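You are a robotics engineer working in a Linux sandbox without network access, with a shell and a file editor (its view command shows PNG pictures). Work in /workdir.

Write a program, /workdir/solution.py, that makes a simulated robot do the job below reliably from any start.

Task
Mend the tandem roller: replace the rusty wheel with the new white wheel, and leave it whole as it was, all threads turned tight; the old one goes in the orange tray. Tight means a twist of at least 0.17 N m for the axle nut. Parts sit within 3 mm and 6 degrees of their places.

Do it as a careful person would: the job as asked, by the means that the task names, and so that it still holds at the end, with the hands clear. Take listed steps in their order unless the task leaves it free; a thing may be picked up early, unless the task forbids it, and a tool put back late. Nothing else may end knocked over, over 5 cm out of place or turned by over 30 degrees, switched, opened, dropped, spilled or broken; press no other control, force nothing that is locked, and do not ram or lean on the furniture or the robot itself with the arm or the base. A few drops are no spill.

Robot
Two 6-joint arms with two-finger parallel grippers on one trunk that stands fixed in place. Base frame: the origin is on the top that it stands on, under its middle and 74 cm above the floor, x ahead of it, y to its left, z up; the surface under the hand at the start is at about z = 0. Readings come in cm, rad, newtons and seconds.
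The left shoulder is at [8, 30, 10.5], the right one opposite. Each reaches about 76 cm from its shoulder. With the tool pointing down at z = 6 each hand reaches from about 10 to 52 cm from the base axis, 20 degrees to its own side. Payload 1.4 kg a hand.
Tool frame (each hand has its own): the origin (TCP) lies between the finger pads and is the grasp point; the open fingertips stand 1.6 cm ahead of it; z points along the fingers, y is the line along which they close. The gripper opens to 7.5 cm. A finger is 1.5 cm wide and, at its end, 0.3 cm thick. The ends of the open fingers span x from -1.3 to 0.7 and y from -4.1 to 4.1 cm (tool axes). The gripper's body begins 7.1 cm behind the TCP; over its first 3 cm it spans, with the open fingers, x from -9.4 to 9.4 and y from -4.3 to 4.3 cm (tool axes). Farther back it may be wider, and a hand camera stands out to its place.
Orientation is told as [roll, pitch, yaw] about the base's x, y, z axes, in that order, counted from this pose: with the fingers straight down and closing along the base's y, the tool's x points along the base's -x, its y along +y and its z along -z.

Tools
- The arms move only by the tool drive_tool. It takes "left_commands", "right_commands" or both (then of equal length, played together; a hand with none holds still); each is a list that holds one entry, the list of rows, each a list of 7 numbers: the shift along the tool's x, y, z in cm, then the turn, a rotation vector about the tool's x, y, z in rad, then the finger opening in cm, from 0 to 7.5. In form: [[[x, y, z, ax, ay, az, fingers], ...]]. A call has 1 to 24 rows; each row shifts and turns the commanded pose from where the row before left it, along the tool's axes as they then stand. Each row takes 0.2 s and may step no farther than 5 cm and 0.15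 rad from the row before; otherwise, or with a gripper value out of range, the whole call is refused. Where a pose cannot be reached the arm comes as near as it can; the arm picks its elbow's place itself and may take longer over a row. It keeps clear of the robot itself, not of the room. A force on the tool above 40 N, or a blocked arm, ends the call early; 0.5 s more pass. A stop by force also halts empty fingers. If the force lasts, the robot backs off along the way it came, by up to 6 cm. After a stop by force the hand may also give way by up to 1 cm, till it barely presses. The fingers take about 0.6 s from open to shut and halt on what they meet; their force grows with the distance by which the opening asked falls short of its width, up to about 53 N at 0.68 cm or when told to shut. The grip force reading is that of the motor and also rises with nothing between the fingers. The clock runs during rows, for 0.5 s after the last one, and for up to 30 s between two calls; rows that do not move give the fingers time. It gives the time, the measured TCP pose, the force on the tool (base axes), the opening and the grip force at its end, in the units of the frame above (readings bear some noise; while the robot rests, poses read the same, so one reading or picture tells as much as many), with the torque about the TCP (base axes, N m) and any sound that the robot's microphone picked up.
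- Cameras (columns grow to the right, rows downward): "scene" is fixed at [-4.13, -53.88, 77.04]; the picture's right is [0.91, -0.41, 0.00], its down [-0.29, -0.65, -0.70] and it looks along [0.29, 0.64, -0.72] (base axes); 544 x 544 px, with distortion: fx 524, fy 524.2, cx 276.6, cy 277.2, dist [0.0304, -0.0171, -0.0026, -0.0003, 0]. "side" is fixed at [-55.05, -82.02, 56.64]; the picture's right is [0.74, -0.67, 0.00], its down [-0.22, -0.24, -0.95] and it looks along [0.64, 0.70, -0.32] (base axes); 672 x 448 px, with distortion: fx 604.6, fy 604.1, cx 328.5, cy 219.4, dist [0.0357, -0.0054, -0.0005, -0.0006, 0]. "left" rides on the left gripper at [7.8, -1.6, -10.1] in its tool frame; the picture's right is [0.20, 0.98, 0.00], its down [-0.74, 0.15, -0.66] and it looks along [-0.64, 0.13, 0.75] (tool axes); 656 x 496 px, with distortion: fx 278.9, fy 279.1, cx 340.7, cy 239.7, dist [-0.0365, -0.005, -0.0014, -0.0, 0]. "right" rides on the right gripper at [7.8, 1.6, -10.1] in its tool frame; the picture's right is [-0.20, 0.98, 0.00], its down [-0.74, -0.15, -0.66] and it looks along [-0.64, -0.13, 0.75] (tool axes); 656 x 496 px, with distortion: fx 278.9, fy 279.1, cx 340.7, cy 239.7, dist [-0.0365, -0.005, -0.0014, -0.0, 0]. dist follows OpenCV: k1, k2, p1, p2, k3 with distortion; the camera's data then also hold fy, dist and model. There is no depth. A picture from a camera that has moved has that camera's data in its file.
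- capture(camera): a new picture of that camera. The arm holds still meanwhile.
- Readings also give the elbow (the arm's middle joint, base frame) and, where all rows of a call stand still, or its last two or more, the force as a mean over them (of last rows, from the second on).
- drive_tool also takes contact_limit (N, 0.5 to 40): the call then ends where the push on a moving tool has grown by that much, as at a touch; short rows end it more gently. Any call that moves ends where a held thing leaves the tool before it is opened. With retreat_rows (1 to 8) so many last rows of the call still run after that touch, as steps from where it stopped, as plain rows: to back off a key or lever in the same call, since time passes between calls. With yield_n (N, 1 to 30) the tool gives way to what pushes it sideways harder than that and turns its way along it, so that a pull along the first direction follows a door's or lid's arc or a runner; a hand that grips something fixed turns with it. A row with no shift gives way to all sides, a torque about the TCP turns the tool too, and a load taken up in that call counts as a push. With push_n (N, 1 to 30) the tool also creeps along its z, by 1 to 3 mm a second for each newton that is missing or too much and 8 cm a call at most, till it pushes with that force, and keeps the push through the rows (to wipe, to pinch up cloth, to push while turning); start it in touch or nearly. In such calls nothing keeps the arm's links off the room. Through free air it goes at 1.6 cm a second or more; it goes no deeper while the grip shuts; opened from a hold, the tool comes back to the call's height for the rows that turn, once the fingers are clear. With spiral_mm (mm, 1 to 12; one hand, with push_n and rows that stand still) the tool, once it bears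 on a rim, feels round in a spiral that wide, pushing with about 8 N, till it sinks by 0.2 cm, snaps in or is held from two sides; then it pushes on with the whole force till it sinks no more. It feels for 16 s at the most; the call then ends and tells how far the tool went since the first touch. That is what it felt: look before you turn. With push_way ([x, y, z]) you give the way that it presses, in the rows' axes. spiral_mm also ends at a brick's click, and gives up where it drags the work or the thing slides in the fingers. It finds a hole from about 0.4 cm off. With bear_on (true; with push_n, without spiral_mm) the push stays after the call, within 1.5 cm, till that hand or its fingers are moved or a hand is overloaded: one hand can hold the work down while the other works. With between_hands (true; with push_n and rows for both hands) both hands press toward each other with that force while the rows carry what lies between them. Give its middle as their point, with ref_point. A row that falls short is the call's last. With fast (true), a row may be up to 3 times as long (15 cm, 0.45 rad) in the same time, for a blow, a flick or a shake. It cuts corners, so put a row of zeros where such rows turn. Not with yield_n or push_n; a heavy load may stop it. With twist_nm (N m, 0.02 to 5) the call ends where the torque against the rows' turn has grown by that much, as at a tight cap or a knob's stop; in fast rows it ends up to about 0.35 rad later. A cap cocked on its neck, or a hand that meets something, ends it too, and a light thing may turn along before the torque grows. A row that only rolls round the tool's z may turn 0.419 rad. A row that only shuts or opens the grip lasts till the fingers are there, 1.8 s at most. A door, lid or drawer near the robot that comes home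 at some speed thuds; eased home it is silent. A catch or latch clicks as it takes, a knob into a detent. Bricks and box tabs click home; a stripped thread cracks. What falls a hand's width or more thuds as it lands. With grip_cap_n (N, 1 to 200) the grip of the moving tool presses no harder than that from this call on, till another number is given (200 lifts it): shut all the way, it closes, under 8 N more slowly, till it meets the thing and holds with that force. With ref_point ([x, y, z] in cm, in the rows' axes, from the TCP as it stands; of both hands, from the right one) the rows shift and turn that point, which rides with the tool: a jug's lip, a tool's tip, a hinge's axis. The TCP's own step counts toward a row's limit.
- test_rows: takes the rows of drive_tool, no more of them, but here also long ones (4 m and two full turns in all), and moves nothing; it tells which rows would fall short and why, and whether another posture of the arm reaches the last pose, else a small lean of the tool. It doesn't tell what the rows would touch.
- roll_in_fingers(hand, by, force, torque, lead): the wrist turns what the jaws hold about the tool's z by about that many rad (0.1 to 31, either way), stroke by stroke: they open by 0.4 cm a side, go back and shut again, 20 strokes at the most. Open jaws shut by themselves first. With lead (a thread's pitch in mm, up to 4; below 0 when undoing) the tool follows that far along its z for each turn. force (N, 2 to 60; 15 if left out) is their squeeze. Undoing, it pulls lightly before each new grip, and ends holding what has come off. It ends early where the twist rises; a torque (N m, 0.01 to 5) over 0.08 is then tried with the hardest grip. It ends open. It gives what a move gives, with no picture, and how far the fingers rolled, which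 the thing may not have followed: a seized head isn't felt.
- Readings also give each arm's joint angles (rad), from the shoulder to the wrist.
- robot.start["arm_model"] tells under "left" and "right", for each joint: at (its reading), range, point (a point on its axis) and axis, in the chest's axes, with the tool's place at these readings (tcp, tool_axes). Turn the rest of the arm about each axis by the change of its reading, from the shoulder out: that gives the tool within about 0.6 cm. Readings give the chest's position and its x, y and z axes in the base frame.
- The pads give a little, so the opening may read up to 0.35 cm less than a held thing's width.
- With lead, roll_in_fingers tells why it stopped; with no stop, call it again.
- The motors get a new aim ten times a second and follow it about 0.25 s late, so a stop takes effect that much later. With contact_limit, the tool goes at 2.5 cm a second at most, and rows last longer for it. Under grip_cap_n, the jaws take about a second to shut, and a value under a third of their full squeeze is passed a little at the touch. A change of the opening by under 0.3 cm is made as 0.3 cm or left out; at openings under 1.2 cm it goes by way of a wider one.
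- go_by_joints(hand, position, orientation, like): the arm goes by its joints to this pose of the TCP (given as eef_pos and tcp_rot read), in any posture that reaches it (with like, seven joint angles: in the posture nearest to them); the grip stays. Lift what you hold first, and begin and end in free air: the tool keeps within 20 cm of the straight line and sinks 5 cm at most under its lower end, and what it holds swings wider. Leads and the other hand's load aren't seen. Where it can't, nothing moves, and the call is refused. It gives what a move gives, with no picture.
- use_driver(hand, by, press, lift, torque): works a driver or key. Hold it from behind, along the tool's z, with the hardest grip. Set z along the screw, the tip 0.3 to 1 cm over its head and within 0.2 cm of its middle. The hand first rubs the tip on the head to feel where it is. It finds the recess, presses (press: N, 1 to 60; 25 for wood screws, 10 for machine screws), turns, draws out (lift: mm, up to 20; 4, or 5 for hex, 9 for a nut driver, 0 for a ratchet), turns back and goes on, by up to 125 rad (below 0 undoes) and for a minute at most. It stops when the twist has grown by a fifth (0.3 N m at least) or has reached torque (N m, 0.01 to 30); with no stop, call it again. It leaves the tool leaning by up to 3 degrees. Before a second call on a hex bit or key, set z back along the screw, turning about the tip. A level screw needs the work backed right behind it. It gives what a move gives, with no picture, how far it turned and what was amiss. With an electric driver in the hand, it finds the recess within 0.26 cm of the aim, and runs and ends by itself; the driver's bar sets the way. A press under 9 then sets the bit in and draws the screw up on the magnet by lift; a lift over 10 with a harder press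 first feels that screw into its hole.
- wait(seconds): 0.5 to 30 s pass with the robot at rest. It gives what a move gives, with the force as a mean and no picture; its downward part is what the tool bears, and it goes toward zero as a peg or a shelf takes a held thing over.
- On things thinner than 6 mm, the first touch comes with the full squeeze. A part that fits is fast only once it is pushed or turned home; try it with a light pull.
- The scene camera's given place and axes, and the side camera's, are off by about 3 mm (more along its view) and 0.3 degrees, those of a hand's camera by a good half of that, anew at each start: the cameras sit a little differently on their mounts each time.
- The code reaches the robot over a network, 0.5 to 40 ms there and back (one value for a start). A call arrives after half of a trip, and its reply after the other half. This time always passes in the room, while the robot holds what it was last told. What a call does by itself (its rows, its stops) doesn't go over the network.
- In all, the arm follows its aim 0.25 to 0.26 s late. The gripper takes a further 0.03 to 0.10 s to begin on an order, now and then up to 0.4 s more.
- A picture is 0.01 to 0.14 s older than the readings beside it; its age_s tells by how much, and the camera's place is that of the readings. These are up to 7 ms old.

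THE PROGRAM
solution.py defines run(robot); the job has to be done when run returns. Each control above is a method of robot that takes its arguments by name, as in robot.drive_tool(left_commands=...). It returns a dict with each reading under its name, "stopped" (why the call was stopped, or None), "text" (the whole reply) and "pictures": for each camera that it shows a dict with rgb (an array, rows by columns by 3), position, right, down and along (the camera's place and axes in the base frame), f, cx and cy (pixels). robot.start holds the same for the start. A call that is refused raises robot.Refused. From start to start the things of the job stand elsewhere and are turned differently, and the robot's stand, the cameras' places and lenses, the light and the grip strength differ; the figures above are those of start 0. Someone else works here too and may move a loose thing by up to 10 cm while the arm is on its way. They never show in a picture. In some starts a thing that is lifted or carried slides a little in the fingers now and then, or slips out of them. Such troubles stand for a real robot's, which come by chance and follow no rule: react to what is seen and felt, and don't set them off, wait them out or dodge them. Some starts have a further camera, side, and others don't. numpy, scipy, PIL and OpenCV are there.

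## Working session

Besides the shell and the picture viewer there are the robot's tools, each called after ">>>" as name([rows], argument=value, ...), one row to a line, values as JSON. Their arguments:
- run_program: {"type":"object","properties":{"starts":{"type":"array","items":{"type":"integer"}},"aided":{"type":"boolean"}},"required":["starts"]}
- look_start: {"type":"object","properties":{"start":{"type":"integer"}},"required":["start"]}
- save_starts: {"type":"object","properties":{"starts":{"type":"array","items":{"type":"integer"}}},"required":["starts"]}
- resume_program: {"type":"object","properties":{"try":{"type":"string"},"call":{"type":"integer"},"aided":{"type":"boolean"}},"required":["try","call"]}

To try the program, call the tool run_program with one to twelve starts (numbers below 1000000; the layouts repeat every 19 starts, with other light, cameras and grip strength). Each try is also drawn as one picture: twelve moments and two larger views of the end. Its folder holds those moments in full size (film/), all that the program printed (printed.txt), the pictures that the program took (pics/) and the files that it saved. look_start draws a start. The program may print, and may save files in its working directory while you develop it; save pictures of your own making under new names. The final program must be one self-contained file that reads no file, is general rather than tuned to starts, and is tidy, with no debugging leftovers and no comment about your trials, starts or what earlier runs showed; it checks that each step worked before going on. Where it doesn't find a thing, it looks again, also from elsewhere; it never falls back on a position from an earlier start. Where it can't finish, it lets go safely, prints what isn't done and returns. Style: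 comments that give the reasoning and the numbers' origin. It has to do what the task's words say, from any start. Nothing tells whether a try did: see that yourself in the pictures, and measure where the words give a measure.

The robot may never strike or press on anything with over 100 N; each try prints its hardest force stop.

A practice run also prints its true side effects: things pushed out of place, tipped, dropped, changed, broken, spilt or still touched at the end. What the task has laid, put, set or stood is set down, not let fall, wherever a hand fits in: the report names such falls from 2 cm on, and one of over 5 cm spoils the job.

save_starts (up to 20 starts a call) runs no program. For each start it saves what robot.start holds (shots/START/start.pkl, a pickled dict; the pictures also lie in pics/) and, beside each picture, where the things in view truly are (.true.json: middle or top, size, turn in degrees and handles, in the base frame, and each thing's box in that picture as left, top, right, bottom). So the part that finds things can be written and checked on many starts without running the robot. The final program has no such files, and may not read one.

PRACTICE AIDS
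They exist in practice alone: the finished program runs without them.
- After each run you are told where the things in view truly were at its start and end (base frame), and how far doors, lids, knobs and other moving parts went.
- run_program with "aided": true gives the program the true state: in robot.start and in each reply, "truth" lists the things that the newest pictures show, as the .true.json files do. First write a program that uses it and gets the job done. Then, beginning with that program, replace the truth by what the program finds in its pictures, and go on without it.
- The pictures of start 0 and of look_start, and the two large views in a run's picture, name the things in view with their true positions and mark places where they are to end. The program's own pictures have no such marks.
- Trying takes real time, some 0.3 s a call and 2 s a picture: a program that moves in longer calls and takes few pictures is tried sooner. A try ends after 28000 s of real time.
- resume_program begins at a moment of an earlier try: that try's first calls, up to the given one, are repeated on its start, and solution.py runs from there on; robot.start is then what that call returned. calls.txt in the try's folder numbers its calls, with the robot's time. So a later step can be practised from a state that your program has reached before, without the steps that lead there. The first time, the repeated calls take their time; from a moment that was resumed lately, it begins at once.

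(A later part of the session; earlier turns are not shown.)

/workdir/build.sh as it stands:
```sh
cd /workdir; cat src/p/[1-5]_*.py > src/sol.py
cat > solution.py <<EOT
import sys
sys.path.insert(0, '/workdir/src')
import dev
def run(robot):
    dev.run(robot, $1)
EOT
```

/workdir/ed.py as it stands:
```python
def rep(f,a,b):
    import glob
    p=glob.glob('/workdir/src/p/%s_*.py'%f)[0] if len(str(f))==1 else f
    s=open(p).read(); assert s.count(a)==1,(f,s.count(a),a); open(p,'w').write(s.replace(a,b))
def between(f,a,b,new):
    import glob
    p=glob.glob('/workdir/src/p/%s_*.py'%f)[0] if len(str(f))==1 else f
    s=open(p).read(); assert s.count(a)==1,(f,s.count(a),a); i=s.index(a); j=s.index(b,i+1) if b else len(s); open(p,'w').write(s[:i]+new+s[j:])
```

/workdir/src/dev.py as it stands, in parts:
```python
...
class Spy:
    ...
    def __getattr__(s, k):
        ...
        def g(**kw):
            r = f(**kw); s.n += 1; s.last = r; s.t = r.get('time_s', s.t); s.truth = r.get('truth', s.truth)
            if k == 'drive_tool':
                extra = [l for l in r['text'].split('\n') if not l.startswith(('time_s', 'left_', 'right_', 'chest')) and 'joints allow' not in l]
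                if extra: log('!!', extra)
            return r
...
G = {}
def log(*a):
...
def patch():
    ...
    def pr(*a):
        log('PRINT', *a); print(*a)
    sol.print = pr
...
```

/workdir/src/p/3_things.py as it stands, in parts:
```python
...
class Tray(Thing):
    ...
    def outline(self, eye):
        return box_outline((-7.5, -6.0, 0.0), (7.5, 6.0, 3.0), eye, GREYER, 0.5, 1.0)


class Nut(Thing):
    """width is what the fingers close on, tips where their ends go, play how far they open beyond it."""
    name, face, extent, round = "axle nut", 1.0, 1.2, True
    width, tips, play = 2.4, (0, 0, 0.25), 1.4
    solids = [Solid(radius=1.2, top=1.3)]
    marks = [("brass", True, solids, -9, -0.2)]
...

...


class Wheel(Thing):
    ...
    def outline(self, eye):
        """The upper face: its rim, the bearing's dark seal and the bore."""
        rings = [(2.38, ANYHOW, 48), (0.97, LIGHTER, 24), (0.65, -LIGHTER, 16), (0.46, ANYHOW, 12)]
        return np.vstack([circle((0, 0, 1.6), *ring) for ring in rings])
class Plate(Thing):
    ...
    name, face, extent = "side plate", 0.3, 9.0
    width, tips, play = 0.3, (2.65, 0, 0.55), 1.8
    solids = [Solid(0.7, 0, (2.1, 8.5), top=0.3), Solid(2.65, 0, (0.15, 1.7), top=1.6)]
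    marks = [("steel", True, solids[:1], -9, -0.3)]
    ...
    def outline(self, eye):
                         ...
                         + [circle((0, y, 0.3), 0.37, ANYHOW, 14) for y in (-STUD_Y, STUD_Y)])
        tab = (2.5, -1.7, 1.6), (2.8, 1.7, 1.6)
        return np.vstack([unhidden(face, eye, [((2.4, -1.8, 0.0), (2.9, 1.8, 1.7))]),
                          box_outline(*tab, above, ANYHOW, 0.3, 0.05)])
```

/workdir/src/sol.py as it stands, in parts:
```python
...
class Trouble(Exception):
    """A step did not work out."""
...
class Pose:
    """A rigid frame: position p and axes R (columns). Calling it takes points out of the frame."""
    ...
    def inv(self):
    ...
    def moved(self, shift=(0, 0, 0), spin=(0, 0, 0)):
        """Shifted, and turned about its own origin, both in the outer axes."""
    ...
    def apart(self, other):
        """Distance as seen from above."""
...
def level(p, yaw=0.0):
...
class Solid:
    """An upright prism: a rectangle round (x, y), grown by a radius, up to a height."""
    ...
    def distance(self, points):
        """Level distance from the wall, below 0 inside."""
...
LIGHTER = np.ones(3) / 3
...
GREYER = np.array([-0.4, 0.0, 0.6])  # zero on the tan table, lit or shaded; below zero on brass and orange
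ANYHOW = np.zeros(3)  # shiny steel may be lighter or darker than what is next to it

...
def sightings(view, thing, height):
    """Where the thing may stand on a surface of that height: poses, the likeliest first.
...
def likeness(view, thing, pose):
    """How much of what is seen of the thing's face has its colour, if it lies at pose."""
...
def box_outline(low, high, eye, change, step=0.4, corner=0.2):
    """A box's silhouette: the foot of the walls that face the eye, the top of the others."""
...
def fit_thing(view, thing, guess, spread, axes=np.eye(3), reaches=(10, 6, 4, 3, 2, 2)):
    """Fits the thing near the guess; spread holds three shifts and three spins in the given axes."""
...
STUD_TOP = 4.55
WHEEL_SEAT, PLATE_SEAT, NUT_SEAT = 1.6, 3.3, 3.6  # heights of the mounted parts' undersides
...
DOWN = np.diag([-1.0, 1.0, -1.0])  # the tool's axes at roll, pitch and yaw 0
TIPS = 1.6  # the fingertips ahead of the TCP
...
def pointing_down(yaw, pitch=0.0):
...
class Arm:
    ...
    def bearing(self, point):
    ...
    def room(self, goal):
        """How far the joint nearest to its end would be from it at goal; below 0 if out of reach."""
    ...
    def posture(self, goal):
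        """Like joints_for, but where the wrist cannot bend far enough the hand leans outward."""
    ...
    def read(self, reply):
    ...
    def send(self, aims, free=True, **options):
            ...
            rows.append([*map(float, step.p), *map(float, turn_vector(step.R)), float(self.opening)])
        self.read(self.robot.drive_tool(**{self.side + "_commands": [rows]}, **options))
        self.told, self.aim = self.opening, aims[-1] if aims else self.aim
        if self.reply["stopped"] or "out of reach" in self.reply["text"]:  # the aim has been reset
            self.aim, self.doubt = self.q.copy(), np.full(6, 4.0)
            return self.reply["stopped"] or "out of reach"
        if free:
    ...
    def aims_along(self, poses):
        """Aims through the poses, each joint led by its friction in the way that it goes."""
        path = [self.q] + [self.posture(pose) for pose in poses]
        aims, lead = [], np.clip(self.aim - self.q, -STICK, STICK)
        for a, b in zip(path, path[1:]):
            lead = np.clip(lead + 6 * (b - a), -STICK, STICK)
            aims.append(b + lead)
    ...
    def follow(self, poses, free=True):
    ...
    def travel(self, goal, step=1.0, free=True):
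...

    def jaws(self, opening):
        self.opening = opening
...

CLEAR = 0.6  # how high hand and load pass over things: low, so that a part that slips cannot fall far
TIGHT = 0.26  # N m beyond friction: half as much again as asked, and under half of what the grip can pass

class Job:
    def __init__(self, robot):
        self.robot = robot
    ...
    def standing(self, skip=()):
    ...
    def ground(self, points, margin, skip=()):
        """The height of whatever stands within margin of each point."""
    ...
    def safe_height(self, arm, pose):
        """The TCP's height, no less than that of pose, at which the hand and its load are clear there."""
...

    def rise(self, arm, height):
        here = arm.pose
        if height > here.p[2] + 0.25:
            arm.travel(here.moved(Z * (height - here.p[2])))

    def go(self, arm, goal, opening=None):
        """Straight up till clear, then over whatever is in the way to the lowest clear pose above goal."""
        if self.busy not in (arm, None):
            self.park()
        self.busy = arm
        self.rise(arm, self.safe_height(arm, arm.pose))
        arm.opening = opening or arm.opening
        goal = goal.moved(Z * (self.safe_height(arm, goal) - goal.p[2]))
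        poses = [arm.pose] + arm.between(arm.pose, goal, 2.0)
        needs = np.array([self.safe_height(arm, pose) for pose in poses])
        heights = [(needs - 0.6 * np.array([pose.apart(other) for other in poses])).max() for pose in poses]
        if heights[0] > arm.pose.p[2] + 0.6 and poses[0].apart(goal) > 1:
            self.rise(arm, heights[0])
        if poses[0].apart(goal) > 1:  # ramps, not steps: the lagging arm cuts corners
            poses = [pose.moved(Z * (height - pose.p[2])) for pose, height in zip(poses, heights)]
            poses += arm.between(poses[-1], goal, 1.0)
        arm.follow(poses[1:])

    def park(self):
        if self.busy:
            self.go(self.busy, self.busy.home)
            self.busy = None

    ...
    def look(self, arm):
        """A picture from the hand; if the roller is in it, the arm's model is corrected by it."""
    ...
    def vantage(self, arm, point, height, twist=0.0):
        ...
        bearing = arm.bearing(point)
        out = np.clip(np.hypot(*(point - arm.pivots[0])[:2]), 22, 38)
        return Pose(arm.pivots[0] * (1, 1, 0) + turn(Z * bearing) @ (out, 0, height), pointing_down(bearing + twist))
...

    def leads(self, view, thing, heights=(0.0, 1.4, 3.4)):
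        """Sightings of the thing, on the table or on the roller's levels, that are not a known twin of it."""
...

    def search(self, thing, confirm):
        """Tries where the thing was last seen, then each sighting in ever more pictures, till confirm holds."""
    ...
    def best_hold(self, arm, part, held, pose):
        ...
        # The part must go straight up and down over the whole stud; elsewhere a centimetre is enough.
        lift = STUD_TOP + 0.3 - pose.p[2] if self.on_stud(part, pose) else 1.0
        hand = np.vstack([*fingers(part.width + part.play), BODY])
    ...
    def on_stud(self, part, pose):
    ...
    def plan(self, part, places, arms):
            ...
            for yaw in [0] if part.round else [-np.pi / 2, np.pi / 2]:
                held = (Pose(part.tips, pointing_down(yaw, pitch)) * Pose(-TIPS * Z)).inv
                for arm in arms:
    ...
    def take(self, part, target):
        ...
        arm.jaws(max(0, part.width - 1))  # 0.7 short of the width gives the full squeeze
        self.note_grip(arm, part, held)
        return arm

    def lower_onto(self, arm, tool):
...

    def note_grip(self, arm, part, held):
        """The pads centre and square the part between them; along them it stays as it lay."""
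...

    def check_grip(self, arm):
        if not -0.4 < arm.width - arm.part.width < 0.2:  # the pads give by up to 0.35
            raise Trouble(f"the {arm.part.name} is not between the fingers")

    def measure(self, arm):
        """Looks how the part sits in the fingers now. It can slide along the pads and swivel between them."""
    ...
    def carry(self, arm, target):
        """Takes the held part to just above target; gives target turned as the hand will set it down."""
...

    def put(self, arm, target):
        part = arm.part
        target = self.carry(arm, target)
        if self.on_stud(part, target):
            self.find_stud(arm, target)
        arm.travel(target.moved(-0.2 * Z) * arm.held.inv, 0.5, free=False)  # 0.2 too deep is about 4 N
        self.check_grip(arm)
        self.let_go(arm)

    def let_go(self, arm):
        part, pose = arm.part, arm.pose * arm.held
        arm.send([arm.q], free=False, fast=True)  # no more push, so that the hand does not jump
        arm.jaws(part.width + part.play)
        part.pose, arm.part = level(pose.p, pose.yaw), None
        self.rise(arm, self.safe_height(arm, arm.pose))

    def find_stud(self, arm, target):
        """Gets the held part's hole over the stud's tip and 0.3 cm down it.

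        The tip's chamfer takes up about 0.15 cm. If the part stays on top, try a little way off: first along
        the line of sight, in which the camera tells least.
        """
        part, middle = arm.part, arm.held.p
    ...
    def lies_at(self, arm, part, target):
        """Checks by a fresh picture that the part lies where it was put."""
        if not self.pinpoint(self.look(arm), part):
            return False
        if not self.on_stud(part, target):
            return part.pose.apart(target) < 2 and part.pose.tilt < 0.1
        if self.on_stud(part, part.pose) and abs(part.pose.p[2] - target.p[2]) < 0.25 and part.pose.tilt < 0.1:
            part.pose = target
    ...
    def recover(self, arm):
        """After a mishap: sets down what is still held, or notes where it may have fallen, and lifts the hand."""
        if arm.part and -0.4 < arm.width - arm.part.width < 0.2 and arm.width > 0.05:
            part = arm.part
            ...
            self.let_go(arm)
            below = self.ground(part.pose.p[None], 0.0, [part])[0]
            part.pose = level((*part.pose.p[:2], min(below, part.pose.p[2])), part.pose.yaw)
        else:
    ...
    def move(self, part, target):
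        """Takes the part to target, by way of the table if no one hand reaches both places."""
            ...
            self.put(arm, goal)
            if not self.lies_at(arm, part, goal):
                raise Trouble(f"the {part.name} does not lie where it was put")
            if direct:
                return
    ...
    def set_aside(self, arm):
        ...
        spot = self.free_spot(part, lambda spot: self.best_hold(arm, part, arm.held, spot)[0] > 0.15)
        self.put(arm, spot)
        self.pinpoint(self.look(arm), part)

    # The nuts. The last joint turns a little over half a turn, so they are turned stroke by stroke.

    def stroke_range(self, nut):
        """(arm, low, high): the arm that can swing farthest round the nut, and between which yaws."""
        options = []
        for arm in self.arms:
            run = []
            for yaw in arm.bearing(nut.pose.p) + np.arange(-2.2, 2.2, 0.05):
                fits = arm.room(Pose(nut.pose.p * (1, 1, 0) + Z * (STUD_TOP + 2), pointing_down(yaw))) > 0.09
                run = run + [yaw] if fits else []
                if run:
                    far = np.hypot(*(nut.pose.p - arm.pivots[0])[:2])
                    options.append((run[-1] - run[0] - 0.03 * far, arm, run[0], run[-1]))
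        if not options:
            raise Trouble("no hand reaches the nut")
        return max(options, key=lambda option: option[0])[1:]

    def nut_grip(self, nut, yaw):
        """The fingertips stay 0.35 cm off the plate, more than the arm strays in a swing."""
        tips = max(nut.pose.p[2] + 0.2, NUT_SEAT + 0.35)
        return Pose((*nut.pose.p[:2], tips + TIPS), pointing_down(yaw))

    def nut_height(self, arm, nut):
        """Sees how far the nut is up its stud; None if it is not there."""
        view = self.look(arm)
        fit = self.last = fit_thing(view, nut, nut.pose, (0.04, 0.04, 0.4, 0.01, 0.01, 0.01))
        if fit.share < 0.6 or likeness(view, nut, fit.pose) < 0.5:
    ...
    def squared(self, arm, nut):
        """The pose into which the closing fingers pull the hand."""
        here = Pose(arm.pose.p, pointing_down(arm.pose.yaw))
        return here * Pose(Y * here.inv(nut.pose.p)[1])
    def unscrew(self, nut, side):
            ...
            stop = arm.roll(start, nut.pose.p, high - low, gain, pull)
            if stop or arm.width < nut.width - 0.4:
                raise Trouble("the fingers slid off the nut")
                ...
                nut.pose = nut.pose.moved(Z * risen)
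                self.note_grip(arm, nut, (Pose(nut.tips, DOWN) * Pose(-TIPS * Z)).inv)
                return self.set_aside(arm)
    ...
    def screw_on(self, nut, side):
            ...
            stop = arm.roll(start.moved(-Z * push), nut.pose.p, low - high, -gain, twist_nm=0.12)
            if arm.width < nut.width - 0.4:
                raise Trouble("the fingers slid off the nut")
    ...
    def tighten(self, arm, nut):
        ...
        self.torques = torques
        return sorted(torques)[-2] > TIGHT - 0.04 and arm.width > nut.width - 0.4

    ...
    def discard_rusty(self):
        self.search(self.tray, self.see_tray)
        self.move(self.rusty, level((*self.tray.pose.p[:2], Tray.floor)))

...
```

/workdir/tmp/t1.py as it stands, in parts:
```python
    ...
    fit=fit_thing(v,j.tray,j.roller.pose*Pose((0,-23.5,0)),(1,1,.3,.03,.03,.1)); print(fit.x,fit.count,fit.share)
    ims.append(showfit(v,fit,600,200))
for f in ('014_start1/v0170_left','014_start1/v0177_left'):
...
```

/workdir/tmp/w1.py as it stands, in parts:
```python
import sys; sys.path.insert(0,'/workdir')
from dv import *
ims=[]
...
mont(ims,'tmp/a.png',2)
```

View /workdir/tmp/a.png

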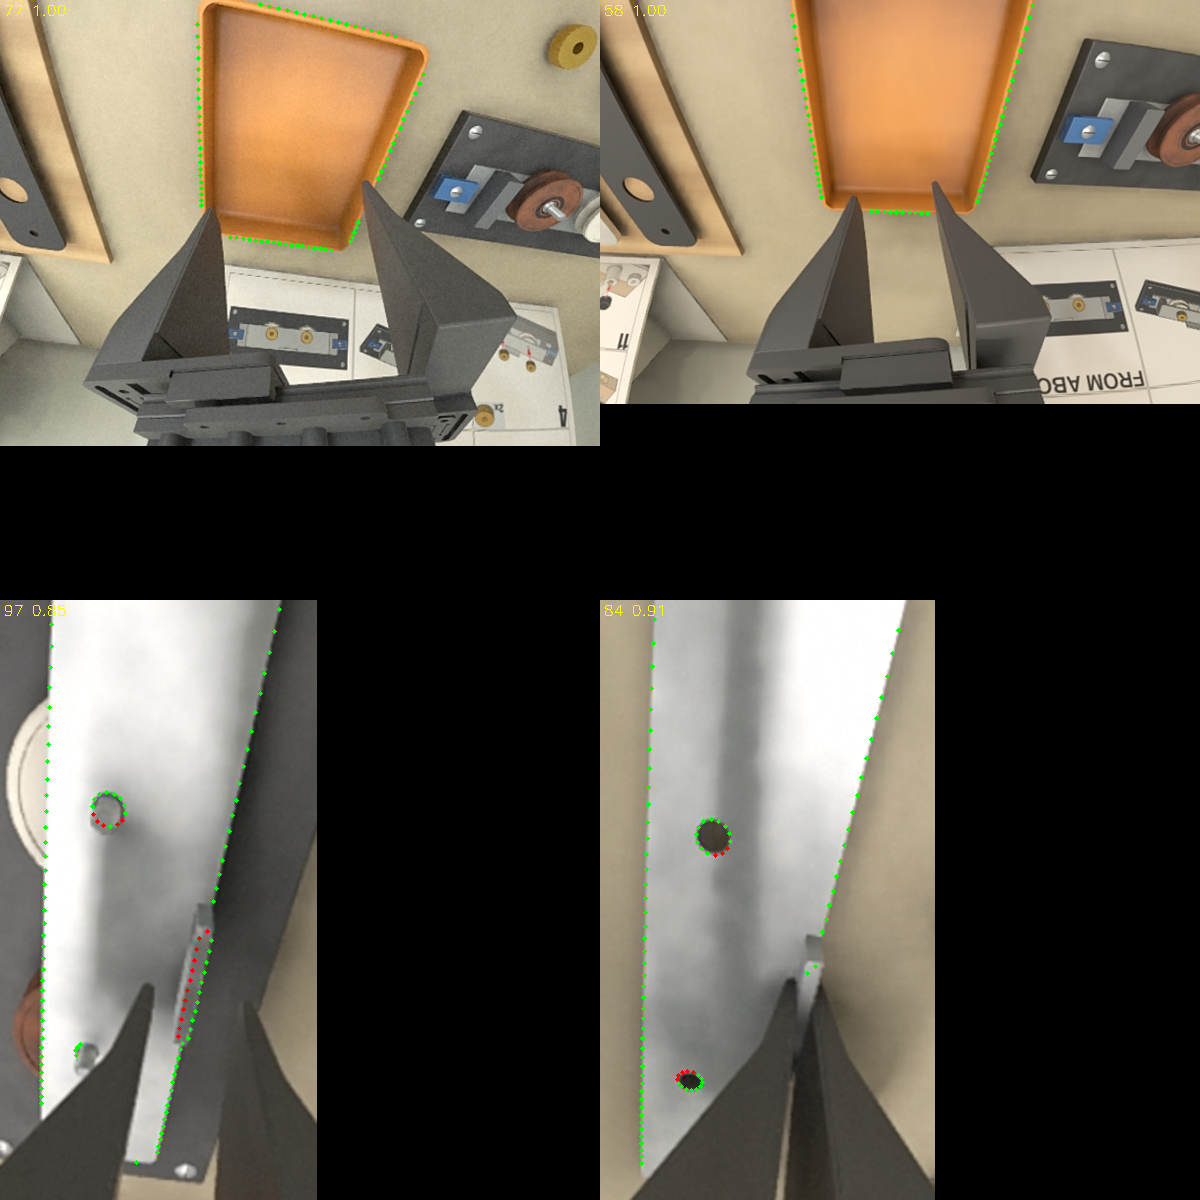

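```bash
cd /workdir && python3 - <<'E'
from ed import *
# things
rep(2,'''ANYHOW = np.zeros(3)''','''REDDER = np.array([1.0, 0.0, 0.0])  # both rust and white stand out from black in red
ANYHOW = np.zeros(3)''')
rep(3,'''        """The upper face: its rim, the bearing's dark seal and the bore."""
        rings = [(2.38, ANYHOW, 48), (0.97, LIGHTER, 24), (0.65, -LIGHTER, 16), (0.46, ANYHOW, 12)]''','''        """The upper face: its rim and the bearing's black seal."""
        rings = [(2.39, ANYHOW, 48), (1.04, REDDER, 24), (0.76, -REDDER, 16)]''')
rep(3,'''    width, tips, play = 0.3, (2.65, 0, 0.55), 1.8
    solids = [Solid(0.7, 0, (2.1, 8.5), top=0.3), Solid(2.65, 0, (0.15, 1.7), top=1.6)]''','''    width, tips, play = 0.38, (2.61, 0, 0.5), 1.8
    solids = [Solid(0.7, 0, (2.1, 8.5), top=0.3), Solid(2.61, 0, (0.19, 1.7), top=1.6)]''')
rep(3,"tab = (2.5, -1.7, 1.6), (2.8, 1.7, 1.6)","tab = (2.42, -1.7, 1.6), (2.8, 1.7, 1.6)")
rep(3,"[((2.4, -1.8, 0.0), (2.9, 1.8, 1.7))]","[((2.35, -1.8, 0.0), (2.9, 1.8, 1.7))]")
rep(3,"width, tips, play = 2.4, (0, 0, 0.25), 1.4\n","width, tips, play = 2.4, (0, 0, 0.3), 1.4\n    pitch = 0.0  # of the hand that turns it\n")
rep(3,'''        return box_outline((-7.5, -6.0, 0.0), (7.5, 6.0, 3.0), eye, GREYER, 0.5, 1.0)
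''','''        return box_outline((-7.5, -6.0, 0.0), (7.5, 6.0, 3.0), eye, GREYER, 0.5, 1.0)

    def seat(self):
        return level((*self.pose.p[:2], self.floor))

    def holds(self, pose):
        return self.pose is not None and self.solids[0].distance(self.pose.inv(pose.p)) < -2 and pose.p[2] < 1
''')
# arm
rep(4,'''        self.read(self.robot.drive_tool(**{self.side + "_commands": [rows]}, **options))
''','''        try:
            self.read(self.robot.drive_tool(**{self.side + "_commands": [rows]}, **options))
        except self.robot.Refused as refusal:
            raise Trouble(f"a move of the {self.side} hand was refused: {refusal}") from None
''')
rep(4,'''        path = [self.q] + [self.posture(pose) for pose in poses]
''','''        path = [self.q]
        for q in map(self.posture, poses):  # extra steps keep the rows short where the posture changes much
            path += list(np.linspace(path[-1], q, int(np.abs(q - path[-1]).max() / 0.33) + 2)[1:])
''')
rep(4,'''    def jaws(self, opening):''','''    def grips(self, part):
        """The pads give by up to 0.35 cm, but by little on the thin tab."""
        return max(part.width - 0.4, part.width / 2) < self.width < part.width + 0.2

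    def jaws(self, opening):''')
# job
rep(5,"CLEAR = 0.6  # how high hand and load pass over things: low, so that a part that slips cannot fall far",
"CLEAR = 1.2  # hand and load pass this high over things: twice what the arm strays, yet a part that slips falls little")
between(5,'    def rise(self','    def park(self','''    def rise(self, arm, height):
        """Straight up. Friction and the load may hold the arm back, so it goes again till it is there."""
        start = arm.pose
        for extra in (0.0, 0.3, 0.6):
            if arm.pose.p[2] < height - 0.3:
                arm.travel(start.moved(Z * (height + extra - start.p[2])))
        if arm.pose.p[2] < height - 0.6:
            raise Trouble(f"the {arm.side} hand is held down")

    def go(self, arm, goal, opening=None):
        """Straight up till clear, then over whatever is in the way to the lowest clear pose above goal."""
        if self.busy not in (arm, None):
            self.park()
        self.busy = arm
        self.rise(arm, self.safe_height(arm, arm.pose))
        arm.opening = opening or arm.opening
        goal = goal.moved(Z * (self.safe_height(arm, goal) - goal.p[2]))
        poses = [arm.pose] + arm.between(arm.pose, goal, 2.0)
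        if poses[0].apart(goal) > 1:  # ramps, not steps: the lagging arm cuts corners
            needs = np.array([self.safe_height(arm, pose) for pose in poses])
            heights = [(needs - 0.5 * np.array([pose.apart(other) for other in poses])).max() for pose in poses]
            self.rise(arm, heights[0] - 0.3)
            poses = [pose.moved(Z * (height - pose.p[2])) for pose, height in zip(poses, heights)]
            poses += arm.between(poses[-1], goal, 1.0)
        arm.follow(poses[1:])

''')
rep(5,"out = np.clip(np.hypot(*(point - arm.pivots[0])[:2]), 22, 38)","out = np.clip(np.hypot(*(point - arm.pivots[0])[:2]) - 3, 21, 38)")
between(5,'    def leads(self','    def search(self','''    def in_bounds(self, pose):
        """The leaflet, with its pictures of the parts, stands 10 cm or more beyond the studs: keep off it."""
        return pose.p[0] < self.roller.pose.p[0] + 7

    def leads(self, view, thing, heights=(0.0, 1.4, 3.4)):
        """Sightings of the thing, on the table or on the roller's levels, that are not a known twin of it."""
        twins = [other for other in self.standing([thing]) if other.name == thing.name]
        return [pose for height in heights[:1 if thing is self.tray else 3] for pose in sightings(view, thing, height)
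                if self.in_bounds(pose) and abs(self.support(thing, pose) - height) < 1.0
                and all(pose.apart(twin.pose) > thing.extent * 1.4 for twin in twins)]

    def support(self, thing, pose):
        """The height at which the thing would come to lie there."""
        return 0.0 if thing is self.tray else self.ground(pose(thing.underside), 0.0, [thing]).max()

    def recognise(self, view, thing, guess):
        """The fit of the thing near guess in a hand's picture, or None."""
        guesses = [guess] if thing is not self.plate else [guess, guess * level((1.4, 0, 0), np.pi)]
        spread = (1.0, 1.0, 0.3, 0.03, 0.03, 0.1)
        reaches = (30, 20, 12, 8, 4, 3, 2) if thing is self.tray else (10, 6, 4, 3, 2, 2)
        fit = max((fit_thing(view, thing, start, spread, reaches=reaches) for start in guesses),
                  key=lambda fit: fit.count)
        self.last = fit
        return fit if fit.share > 0.6 and fit.count >= 25 and likeness(view, thing, fit.pose) > 0.5 else None

    def pinpoint(self, view, thing):
        """Updates the thing's pose from a hand's picture, also if it has been moved. Tells if it is there."""
        fits = [self.recognise(view, thing, thing.pose)]
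        if fits[0] is None or fits[0].share < 0.8:
            leads = sorted(self.leads(view, thing), key=thing.pose.apart)
            fits += [self.recognise(view, thing, lead) for lead in leads[:4]]
        if any(fits):
            pose = max(filter(None, fits), key=lambda fit: fit.share).pose
            thing.pose = pose if pose.tilt > 0.08 else level(pose.p, pose.yaw)
        return any(fits)

''')
rep(5,"lift = STUD_TOP + 0.3 - pose.p[2] if","lift = STUD_TOP + 0.5 - pose.p[2] if")
rep(5,'''        if not -0.4 < arm.width - arm.part.width < 0.2:  # the pads give by up to 0.35
''','''        if not arm.grips(arm.part):
''')
rep(5,'''        self.note_grip(arm, part, held)
        return arm
''','''        self.lift(arm, part, held)
        return arm
''')
between(5,'    def note_grip(self','    def check_grip','''    def lift(self, arm, part, held):
        """Raises the part just gripped till a picture shows it clear of all that is round it."""
        lay = arm.pose.inv(part.pose(part.tips))  # the pads centre and square it; along them it stays as it lay
        arm.part, arm.held = part, held.moved((lay - held(part.tips)) * (1, 0, 1))
        self.check_grip(arm)
        for _ in range(3):
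            self.rise(arm, self.safe_height(arm, arm.pose))
            self.measure(arm)
            if self.safe_height(arm, arm.pose) < arm.pose.p[2] + CLEAR / 2:
                return
        raise Trouble(f"the {part.name} does not come up with the hand")

''')
rep(5,"self.note_grip(arm, nut, (Pose(nut.tips, DOWN) * Pose(-TIPS * Z)).inv)","self.lift(arm, nut, hold(nut, 0, nut.pitch))")
rep(5,"held = (Pose(part.tips, pointing_down(yaw, pitch)) * Pose(-TIPS * Z)).inv","held = hold(part, yaw, pitch)")
rep(5,'''class Job:
    def __init__''','''def hold(part, yaw, pitch):
    """The part's pose in a hand that has taken it at this yaw and pitch."""
    return (Pose(part.tips, pointing_down(yaw, pitch)) * Pose(-TIPS * Z)).inv


class Job:
    def __init__''')
between(5,'    def put(self','    def let_go','''    def put(self, arm, target):
        """Sets the held part down at target and checks by a fresh picture that it lies there."""
        part = arm.part
        if self.tray.holds(target):  # the tray is loose: see from above its rim that it is still there
            self.carry(arm, target.moved(Z * 4))
            if not self.pinpoint(self.look(arm), self.tray):
                self.tray.pose = None
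                raise Trouble("the tray has gone")
            target = self.tray.seat()
        target = self.carry(arm, target)
        if self.on_stud(part, target):
            self.find_stud(arm, target)
        for push in (0.2, 0.5, 0.8):  # each 0.1 cm too deep presses with about 2 N
            arm.travel(target.moved(-push * Z) * arm.held.inv, 0.5, free=False)
            self.check_grip(arm)
            if (arm.pose * arm.held).p[2] < target.p[2] + 0.25:
                break
        self.let_go(arm)
        if not self.lies_at(arm, part, target):
            raise Trouble(f"the {part.name} does not lie where it was put")

''')
rep(5,'''        """Checks by a fresh picture that the part lies where it was put."""
''','')
rep(5,'''        if not self.on_stud(part, target):
            return part.pose.apart(target) < 2 and part.pose.tilt < 0.1
''','''        if not self.on_stud(part, target):
            return self.tray.holds(part.pose) == self.tray.holds(target)
''')
rep(5,'''        if arm.part and -0.4 < arm.width - arm.part.width < 0.2 and arm.width > 0.05:''','''        if arm.part and arm.grips(arm.part):''')
rep(5,'''            below = self.ground(part.pose.p[None], 0.0, [part])[0]
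            part.pose = level((*part.pose.p[:2], min(below, part.pose.p[2])), part.pose.yaw)''','''            part.pose = level((*part.pose.p[:2], self.support(part, part.pose)), part.pose.yaw)''')
rep(5,'''            if not self.lies_at(arm, part, goal):
                raise Trouble(f"the {part.name} does not lie where it was put")
            if direct:''','''            if direct:''')
rep(5,'''        self.put(arm, spot)
        self.pinpoint(self.look(arm), part)
''','''        self.put(arm, spot)
''')
between(5,'    def stroke_range(self','    def nut_height','''    def stroke_range(self, nut):
        """(arm, low, high): the arm that can swing farthest round the nut, and between which yaws.

        Far out the wrist cannot bend enough for an upright hand, so the nut may be gripped at a slant.
        """
        options = []
        for arm in self.arms:
            far = np.hypot(*(nut.pose.p - arm.pivots[0])[:2])
            for nut.pitch in (0.0, -0.12):
                run = []
                for yaw in arm.bearing(nut.pose.p) + np.arange(-2.2, 2.2, 0.05):
                    run = run + [yaw] if arm.room(self.nut_grip(nut, yaw).moved(Z)) > 0.09 else []
                    if run:
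                        options.append((run[-1] - run[0] - 0.03 * far + 5 * nut.pitch, nut.pitch, arm, run[0], run[-1]))
        if not options:
            raise Trouble("no hand reaches the nut")
        _, nut.pitch, *best = max(options, key=lambda option: option[0])
        return best

    def nut_grip(self, nut, yaw):
        """The fingertips stay 0.4 cm off the plate, more than the arm strays in a swing."""
        return level((*nut.pose.p[:2], max(nut.pose.p[2], NUT_SEAT + 0.1)), yaw) * hold(nut, 0, nut.pitch).inv

''')
rep(5,'''        here = Pose(arm.pose.p, pointing_down(arm.pose.yaw))''','''        here = Pose(arm.pose.p, pointing_down(arm.pose.yaw, nut.pitch))''')
rep(5,"            if stop or arm.width < nut.width - 0.4:","            if stop or not arm.grips(nut):")
rep(5,"            if arm.width < nut.width - 0.4:","            if not arm.grips(nut):")
rep(5,"and arm.width > nut.width - 0.4","and arm.grips(nut)")
rep(5,"self.move(self.rusty, level((*self.tray.pose.p[:2], Tray.floor)))","self.move(self.rusty, self.tray.seat())")
rep('src/dev.py',"""            if k == 'drive_tool':
                extra = [l for l in r['text'].split('\\n') if not l.startswith(('time_s', 'left_', 'right_', 'chest')) and""","""            if k == 'drive_tool':
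                extra = [l[:110] for l in r['text'].split('\\n') if not l.startswith(('time_s', 'left_', 'right_', 'chest', 'stops so far')) and""")
rep('src/dev.py',"""        log('PRINT', *a); print(*a)""","""        log('PRINT', *a); G['np'] = G.get('np', 0) + 1
        if G['np'] < 5 or a[0] in ('done', 'FAILED'): print(' '.join(map(str, a))[:120])
        if G['np'] > 8 and a[0].startswith('Trying'): raise RuntimeError('too many troubles')""")
E
sh build.sh ""; python3 -c "
import sys; sys.path.insert(0,'src'); import sol"; python3 tmp/w1.py; sed -i 's/showfit(v,fit,600,200)/showfit(v,fit,600,200)/' tmp/t1.py; python3 tmp/t1.py | tail -2
```

```text
[ 0.01 -0.02 -0.02 -0.   -0.    0.  ] 76 0.8636363636363636
[-0.04 -0.02  0.01 -0.    0.01  0.  ] 60 0.8571428571428571
[ 0.01 -0.04  0.08 -0.01 -0.   -0.  ] 77 0.875
[-0.02  0.02  0.03  0.   -0.    0.  ] 65 0.8552631578947368
[-0.    0.01  0.07 -0.    0.   -0.  ] 107 0.9385964912280702
[ 0.03 -0.19 -0.1  -0.   -0.    0.  ] 83 0.9120879120879121
```

>>> run_program(starts=[0,1,2,3,4,5], aided=true)

```text
start 0: the program ran to its end; ended at 812 s after 565 calls; force stops 0; side effects: none; picture: runs/015_start0/film.png
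truly, at the start (base frame, cm): white wheel middle [32.8, 4.6, 2.4], turned -90.0 degrees; white wheel middle [18.0, 23.2, 0.8], turned -49.0 degrees; side plate middle [33.5, 1.0, 4.1], turned -90.0 degrees; axle nut middle [32.8, 4.6, 4.2], turned -90.0 degrees; axle nut middle [32.8, -2.6, 4.2], turned -90.0 degrees; rusty wheel middle [32.8, -2.6, 2.4], turned -90.0 degrees; orange tray top [32.8, -22.5, 0.4], turned -90.0 degrees; orange tray middle [32.8, -22.5, 1.5], turned -90.0 degrees; plate gasket middle [35.8, -43.5, 2.0], turned 0.0 degrees; parts board middle [33.8, -46.5, 0.9], turned -90.0 degrees; plate nut middle [22.0, -40.7, 1.5], turned -90.0 degrees; backplate middle [35.8, -50.7, 2.1], turned 0.0 degrees; plate nut middle [22.0, -46.3, 1.5], turned -90.0 degrees; thumb turn middle [22.0, -52.1, 1.9], turned -90.0 degrees; leaflet middle [59.7, 1.9, 13.3], turned -90.0 degrees; door offcut middle [37.8, -69.0, 3.2], turned -90.0 degrees
truly, at the end (base frame, cm): white wheel middle [32.8, 4.6, 2.4], turned -90.0 degrees; white wheel middle [32.8, -2.6, 2.4], turned -4.0 degrees; side plate middle [33.5, 1.0, 4.1], turned -90.0 degrees; axle nut middle [32.8, 4.6, 4.2], turned -47.0 degrees; axle nut middle [32.8, -2.6, 4.8], turned 62.0 degrees; rusty wheel middle [32.7, -22.8, 1.2], turned -135.0 degrees; orange tray top [32.8, -22.5, 0.4], turned -90.0 degrees; orange tray middle [32.8, -22.5, 1.5], turned -90.0 degrees; leaflet middle [59.7, 1.9, 13.3], turned -90.0 degrees; plate nut middle [22.0, -40.7, 1.5], turned -90.0 degrees; plate gasket middle [35.8, -43.5, 2.0], turned 0.0 degrees; parts board middle [33.8, -46.5, 0.9], turned -90.0 degrees
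Trying again: the nut is not on its stud.
Trying again: the nut is not on its stud.
Trying again: the nut is not on its stud.
Trying again: the nut is not on its stud.
FAILED tighten the second nut Trouble('the nut is not on its stud')

start 1: the program ran to its end; ended at 699 s after 398 calls; force stops 0; side effects: none; picture: runs/015_start1/film.png
truly, at the start (base frame, cm): white wheel middle [37.8, 9.6, 2.4], turned -90.0 degrees; white wheel middle [26.7, 9.3, 0.8], turned -147.0 degrees; side plate middle [38.5, 6.0, 4.1], turned -90.0 degrees; axle nut middle [37.8, 9.6, 4.2], turned -90.0 degrees; axle nut middle [37.8, 2.4, 4.2], turned -90.0 degrees; rusty wheel middle [37.8, 2.4, 2.4], turned -90.0 degrees; orange tray top [37.8, -17.5, 0.4], turned -90.0 degrees; plate gasket middle [40.8, -38.5, 2.0], turned 0.0 degrees; orange tray middle [37.8, -17.5, 1.5], turned -90.0 degrees; parts board middle [38.8, -41.5, 0.9], turned -90.0 degrees; plate nut middle [27.0, -35.7, 1.5], turned -90.0 degrees; backplate middle [40.8, -45.7, 2.1], turned 0.0 degrees; plate nut middle [27.0, -41.3, 1.5], turned -90.0 degrees; thumb turn middle [27.0, -47.1, 1.9], turned -90.0 degrees; leaflet middle [61.5, -1.4, 13.3], turned -91.0 degrees; door offcut middle [42.8, -64.0, 3.2], turned -90.0 degrees
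truly, at the end (base frame, cm): white wheel middle [37.8, 9.6, 2.4], turned -90.0 degrees; white wheel middle [37.8, 2.4, 2.4], turned 63.0 degrees; side plate middle [38.4, 6.1, 4.1], turned -90.0 degrees; axle nut middle [37.8, 9.6, 4.2], turned -99.0 degrees; axle nut middle [37.8, 2.4, 4.2], turned 11.0 degrees; rusty wheel middle [37.8, -17.5, 1.2], turned -15.0 degrees; orange tray top [37.8, -17.5, 0.4], turned -90.0 degrees; plate gasket middle [40.8, -38.5, 2.0], turned 0.0 degrees; parts board middle [38.8, -41.5, 0.9], turned -90.0 degrees; orange tray middle [37.8, -17.5, 1.5], turned -90.0 degrees; plate nut middle [27.0, -35.7, 1.5], turned -90.0 degrees; backplate middle [40.8, -45.7, 2.1], turned 0.0 degrees; plate nut middle [27.0, -41.3, 1.5], turned -90.0 degrees; thumb turn middle [27.0, -47.1, 1.9], turned -90.0 degrees; leaflet middle [61.5, -1.4, 13.3], turned -91.0 degrees; door offcut middle [42.8, -64.0, 3.2], turned -90.0 degrees
done

start 2: the program ran to its end; ended at 435 s after 276 calls; force stops 0; side effects: none; picture: runs/015_start2/film.png
truly, at the start (base frame, cm): white wheel middle [27.8, 4.6, 2.4], turned -90.0 degrees; white wheel middle [12.4, 9.2, 0.8], turned 175.0 degrees; side plate middle [28.5, 1.0, 4.1], turned -90.0 degrees; axle nut middle [27.8, 4.6, 4.2], turned -90.0 degrees; axle nut middle [27.8, -2.6, 4.2], turned -90.0 degrees; rusty wheel middle [27.8, -2.6, 2.4], turned -90.0 degrees; orange tray top [27.8, -22.5, 0.4], turned -90.0 degrees; orange tray middle [27.8, -22.5, 1.5], turned -90.0 degrees; leaflet middle [50.8, 13.8, 13.3], turned -90.0 degrees; plate gasket middle [30.8, -43.5, 2.0], turned 0.0 degrees; parts board middle [28.8, -46.5, 0.9], turned -90.0 degrees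; backplate middle [30.8, -50.7, 2.1], turned 0.0 degrees; plate nut middle [17.0, -40.7, 1.5], turned -90.0 degrees; plate nut middle [17.0, -46.3, 1.5], turned -90.0 degrees; door offcut middle [32.8, -69.0, 3.2], turned -90.0 degrees; leaflet middle [53.9, -69.0, 13.3], turned -90.0 degrees
truly, at the end (base frame, cm): white wheel middle [27.8, 4.6, 2.4], turned -90.0 degrees; white wheel middle [12.4, 9.2, 0.8], turned 175.0 degrees; side plate middle [28.5, 1.0, 4.1], turned -91.0 degrees; axle nut middle [27.8, 4.6, 4.6], turned -122.0 degrees; axle nut middle [17.8, 1.6, 0.7], turned -1.0 degrees; rusty wheel middle [27.8, -2.6, 2.4], turned -90.0 degrees; orange tray top [27.8, -22.5, 0.4], turned -90.0 degrees; orange tray middle [27.8, -22.5, 1.5], turned -90.0 degrees; plate gasket middle [30.8, -43.5, 2.0], turned 0.0 degrees; parts board middle [28.8, -46.5, 0.9], turned -90.0 degrees; backplate middle [30.8, -50.7, 2.1], turned 0.0 degrees; plate nut middle [17.0, -40.7, 1.5], turned -90.0 degrees; plate nut middle [17.0, -46.3, 1.5], turned -90.0 degrees; door offcut middle [32.8, -69.0, 3.2], turned -90.0 degrees; leaflet middle [53.9, -69.0, 13.3], turned -90.0 degrees
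Trying again: the left hand cannot reach [28.  6.  6.].
Trying again: the right hand is held down.
While setting down: the right hand stopped in row 1 (right hand): the held thing left the tool; the commanded pose is no
Trying again: the left hand cannot reach [ 8. 32.  9.].
FAILED lift the side plate off Trouble('the left hand cannot reach [ 9. 31.  9.]')

start 3: the program ran to its end; ended at 727 s after 410 calls; force stops 1, the hardest at 40 N; side effects: none; picture: runs/015_start3/film.png
truly, at the start (base frame, cm): white wheel middle [32.8, 4.6, 2.4], turned -90.0 degrees; white wheel middle [13.1, 2.0, 0.8], turned 92.0 degrees; side plate middle [33.5, 1.0, 4.1], turned -90.0 degrees; axle nut middle [32.8, 4.6, 4.2], turned -90.0 degrees; axle nut middle [32.8, -2.6, 4.2], turned -90.0 degrees; rusty wheel middle [32.8, -2.6, 2.4], turned -90.0 degrees; orange tray top [32.8, -22.5, 0.4], turned -90.0 degrees; orange tray middle [32.8, -22.5, 1.5], turned -90.0 degrees; plate gasket middle [35.8, -43.5, 2.0], turned 0.0 degrees; parts board middle [33.8, -46.5, 0.9], turned -90.0 degrees; backplate middle [35.8, -50.7, 2.1], turned 0.0 degrees; leaflet middle [54.3, 7.4, 13.3], turned -85.0 degrees; door offcut middle [37.8, -69.0, 3.2], turned -90.0 degrees; leaflet middle [58.9, -69.0, 13.3], turned -90.0 degrees
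truly, at the end (base frame, cm): white wheel middle [32.8, 4.6, 2.4], turned -90.0 degrees; white wheel middle [32.8, -2.6, 2.4], turned 139.0 degrees; side plate middle [33.6, 1.1, 4.1], turned -90.0 degrees; axle nut middle [32.8, 4.6, 4.2], turned -34.0 degrees; axle nut middle [32.8, -2.6, 4.2], turned 11.0 degrees; rusty wheel middle [32.7, -22.6, 1.2], turned 164.0 degrees; orange tray top [32.8, -22.5, 0.4], turned -90.0 degrees; orange tray middle [32.8, -22.5, 1.5], turned -90.0 degrees; plate gasket middle [35.8, -43.5, 2.0], turned 0.0 degrees; parts board middle [33.8, -46.5, 0.9], turned -90.0 degrees; backplate middle [35.8, -50.7, 2.1], turned 0.0 degrees; leaflet middle [54.3, 7.4, 13.3], turned -85.0 degrees; door offcut middle [37.8, -69.0, 3.2], turned -90.0 degrees; leaflet middle [58.9, -69.0, 13.3], turned -90.0 degrees
Trying again: the right hand stopped in row 6 (right hand): the force on the tool passed its limit at 40 N (the readings
done

start 4: the program ran to its end; ended at 780 s after 464 calls; force stops 0; side effects: none; picture: runs/015_start4/film.png
truly, at the start (base frame, cm): white wheel middle [32.8, 14.6, 2.4], turned -90.0 degrees; white wheel middle [42.8, 15.4, 0.8], turned -155.0 degrees; side plate middle [33.5, 11.0, 4.1], turned -90.0 degrees; axle nut middle [32.8, 14.6, 4.2], turned -90.0 degrees; axle nut middle [32.8, 7.4, 4.2], turned -90.0 degrees; rusty wheel middle [32.8, 7.4, 2.4], turned -90.0 degrees; orange tray top [32.8, -12.5, 0.4], turned -90.0 degrees; plate gasket middle [35.8, -33.5, 2.0], turned 0.0 degrees; parts board middle [33.8, -36.5, 0.9], turned -90.0 degrees; backplate middle [35.8, -40.7, 2.1], turned 0.0 degrees; plate nut middle [22.0, -30.7, 1.5], turned -90.0 degrees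; leaflet middle [59.3, 19.6, 13.3], turned -91.0 degrees; orange tray middle [32.8, -12.5, 1.5], turned -90.0 degrees; plate nut middle [22.0, -36.3, 1.5], turned -90.0 degrees; thumb turn middle [22.0, -42.1, 1.9], turned -90.0 degrees; door offcut middle [37.8, -59.0, 3.2], turned -90.0 degrees
truly, at the end (base frame, cm): white wheel middle [32.8, 14.6, 2.4], turned -90.0 degrees; white wheel middle [42.8, 15.4, 0.8], turned -155.0 degrees; side plate middle [17.0, 12.5, 0.8], turned -90.0 degrees; axle nut middle [23.8, 15.1, 0.7], turned -35.0 degrees; axle nut middle [23.8, 7.8, 0.7], turned -26.0 degrees; rusty wheel middle [32.6, -12.9, 1.2], turned 0.0 degrees; orange tray top [32.8, -12.5, 0.4], turned -90.0 degrees; leaflet middle [59.3, 19.6, 13.3], turned -91.0 degrees; orange tray middle [32.8, -12.5, 1.5], turned -90.0 degrees; plate nut middle [22.0, -30.7, 1.5], turned -90.0 degrees; plate nut middle [22.0, -36.3, 1.5], turned -90.0 degrees; plate gasket middle [35.8, -33.5, 2.0], turned 0.0 degrees; thumb turn middle [22.0, -42.1, 1.9], turned -90.0 degrees; parts board middle [33.8, -36.5, 0.9], turned -90.0 degrees; backplate middle [35.8, -40.7, 2.1], turned 0.0 degrees
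Trying again: the new white wheel is not to be found.
Trying again: the new white wheel is not to be found.
Trying again: the new white wheel is not to be found.
Trying again: the new white wheel is not to be found.
FAILED put the new wheel on Trouble('the new white wheel is not to be found')

start 5: the program ran to its end; ended at 882 s after 492 calls; force stops 0; side effects: none; picture: runs/015_start5/film.png
truly, at the start (base frame, cm): white wheel middle [27.8, 4.6, 2.4], turned -90.0 degrees; white wheel middle [35.9, 10.5, 0.8], turned 82.0 degrees; side plate middle [28.5, 1.0, 4.1], turned -90.0 degrees; axle nut middle [27.8, 4.6, 4.2], turned -90.0 degrees; axle nut middle [27.8, -2.6, 4.2], turned -90.0 degrees; rusty wheel middle [27.8, -2.6, 2.4], turned -90.0 degrees; orange tray top [27.8, -22.5, 0.4], turned -90.0 degrees; orange tray middle [27.8, -22.5, 1.5], turned -90.0 degrees; plate gasket middle [30.8, -43.5, 2.0], turned 0.0 degrees; parts board middle [28.8, -46.5, 0.9], turned -90.0 degrees; backplate middle [30.8, -50.7, 2.1], turned 0.0 degrees; plate nut middle [17.0, -40.7, 1.5], turned -90.0 degrees; leaflet middle [53.2, 2.9, 13.3], turned -89.0 degrees; plate nut middle [17.0, -46.3, 1.5], turned -90.0 degrees; thumb turn middle [17.0, -52.1, 1.9], turned -90.0 degrees; door offcut middle [32.8, -69.0, 3.2], turned -90.0 degrees
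truly, at the end (base frame, cm): white wheel middle [27.8, 4.6, 2.4], turned -90.0 degrees; white wheel middle [35.9, 10.5, 0.8], turned 82.0 degrees; side plate middle [14.9, -16.7, 0.8], turned -90.0 degrees; axle nut middle [19.2, 3.4, 0.7], turned -32.0 degrees; axle nut middle [19.0, -3.1, 0.7], turned -17.0 degrees; rusty wheel middle [27.2, -22.8, 1.2], turned -135.0 degrees; orange tray top [27.8, -22.5, 0.4], turned -90.0 degrees; orange tray middle [27.8, -22.5, 1.5], turned -90.0 degrees; leaflet middle [53.2, 2.9, 13.3], turned -89.0 degrees; plate nut middle [17.0, -40.7, 1.5], turned -90.0 degrees; plate gasket middle [30.8, -43.5, 2.0], turned 0.0 degrees
Trying again: the new white wheel is not to be found.
Trying again: the new white wheel is not to be found.
Trying again: the new white wheel is not to be found.
Trying again: the new white wheel is not to be found.
FAILED put the new wheel on Trouble('the new white wheel is not to be found')
```

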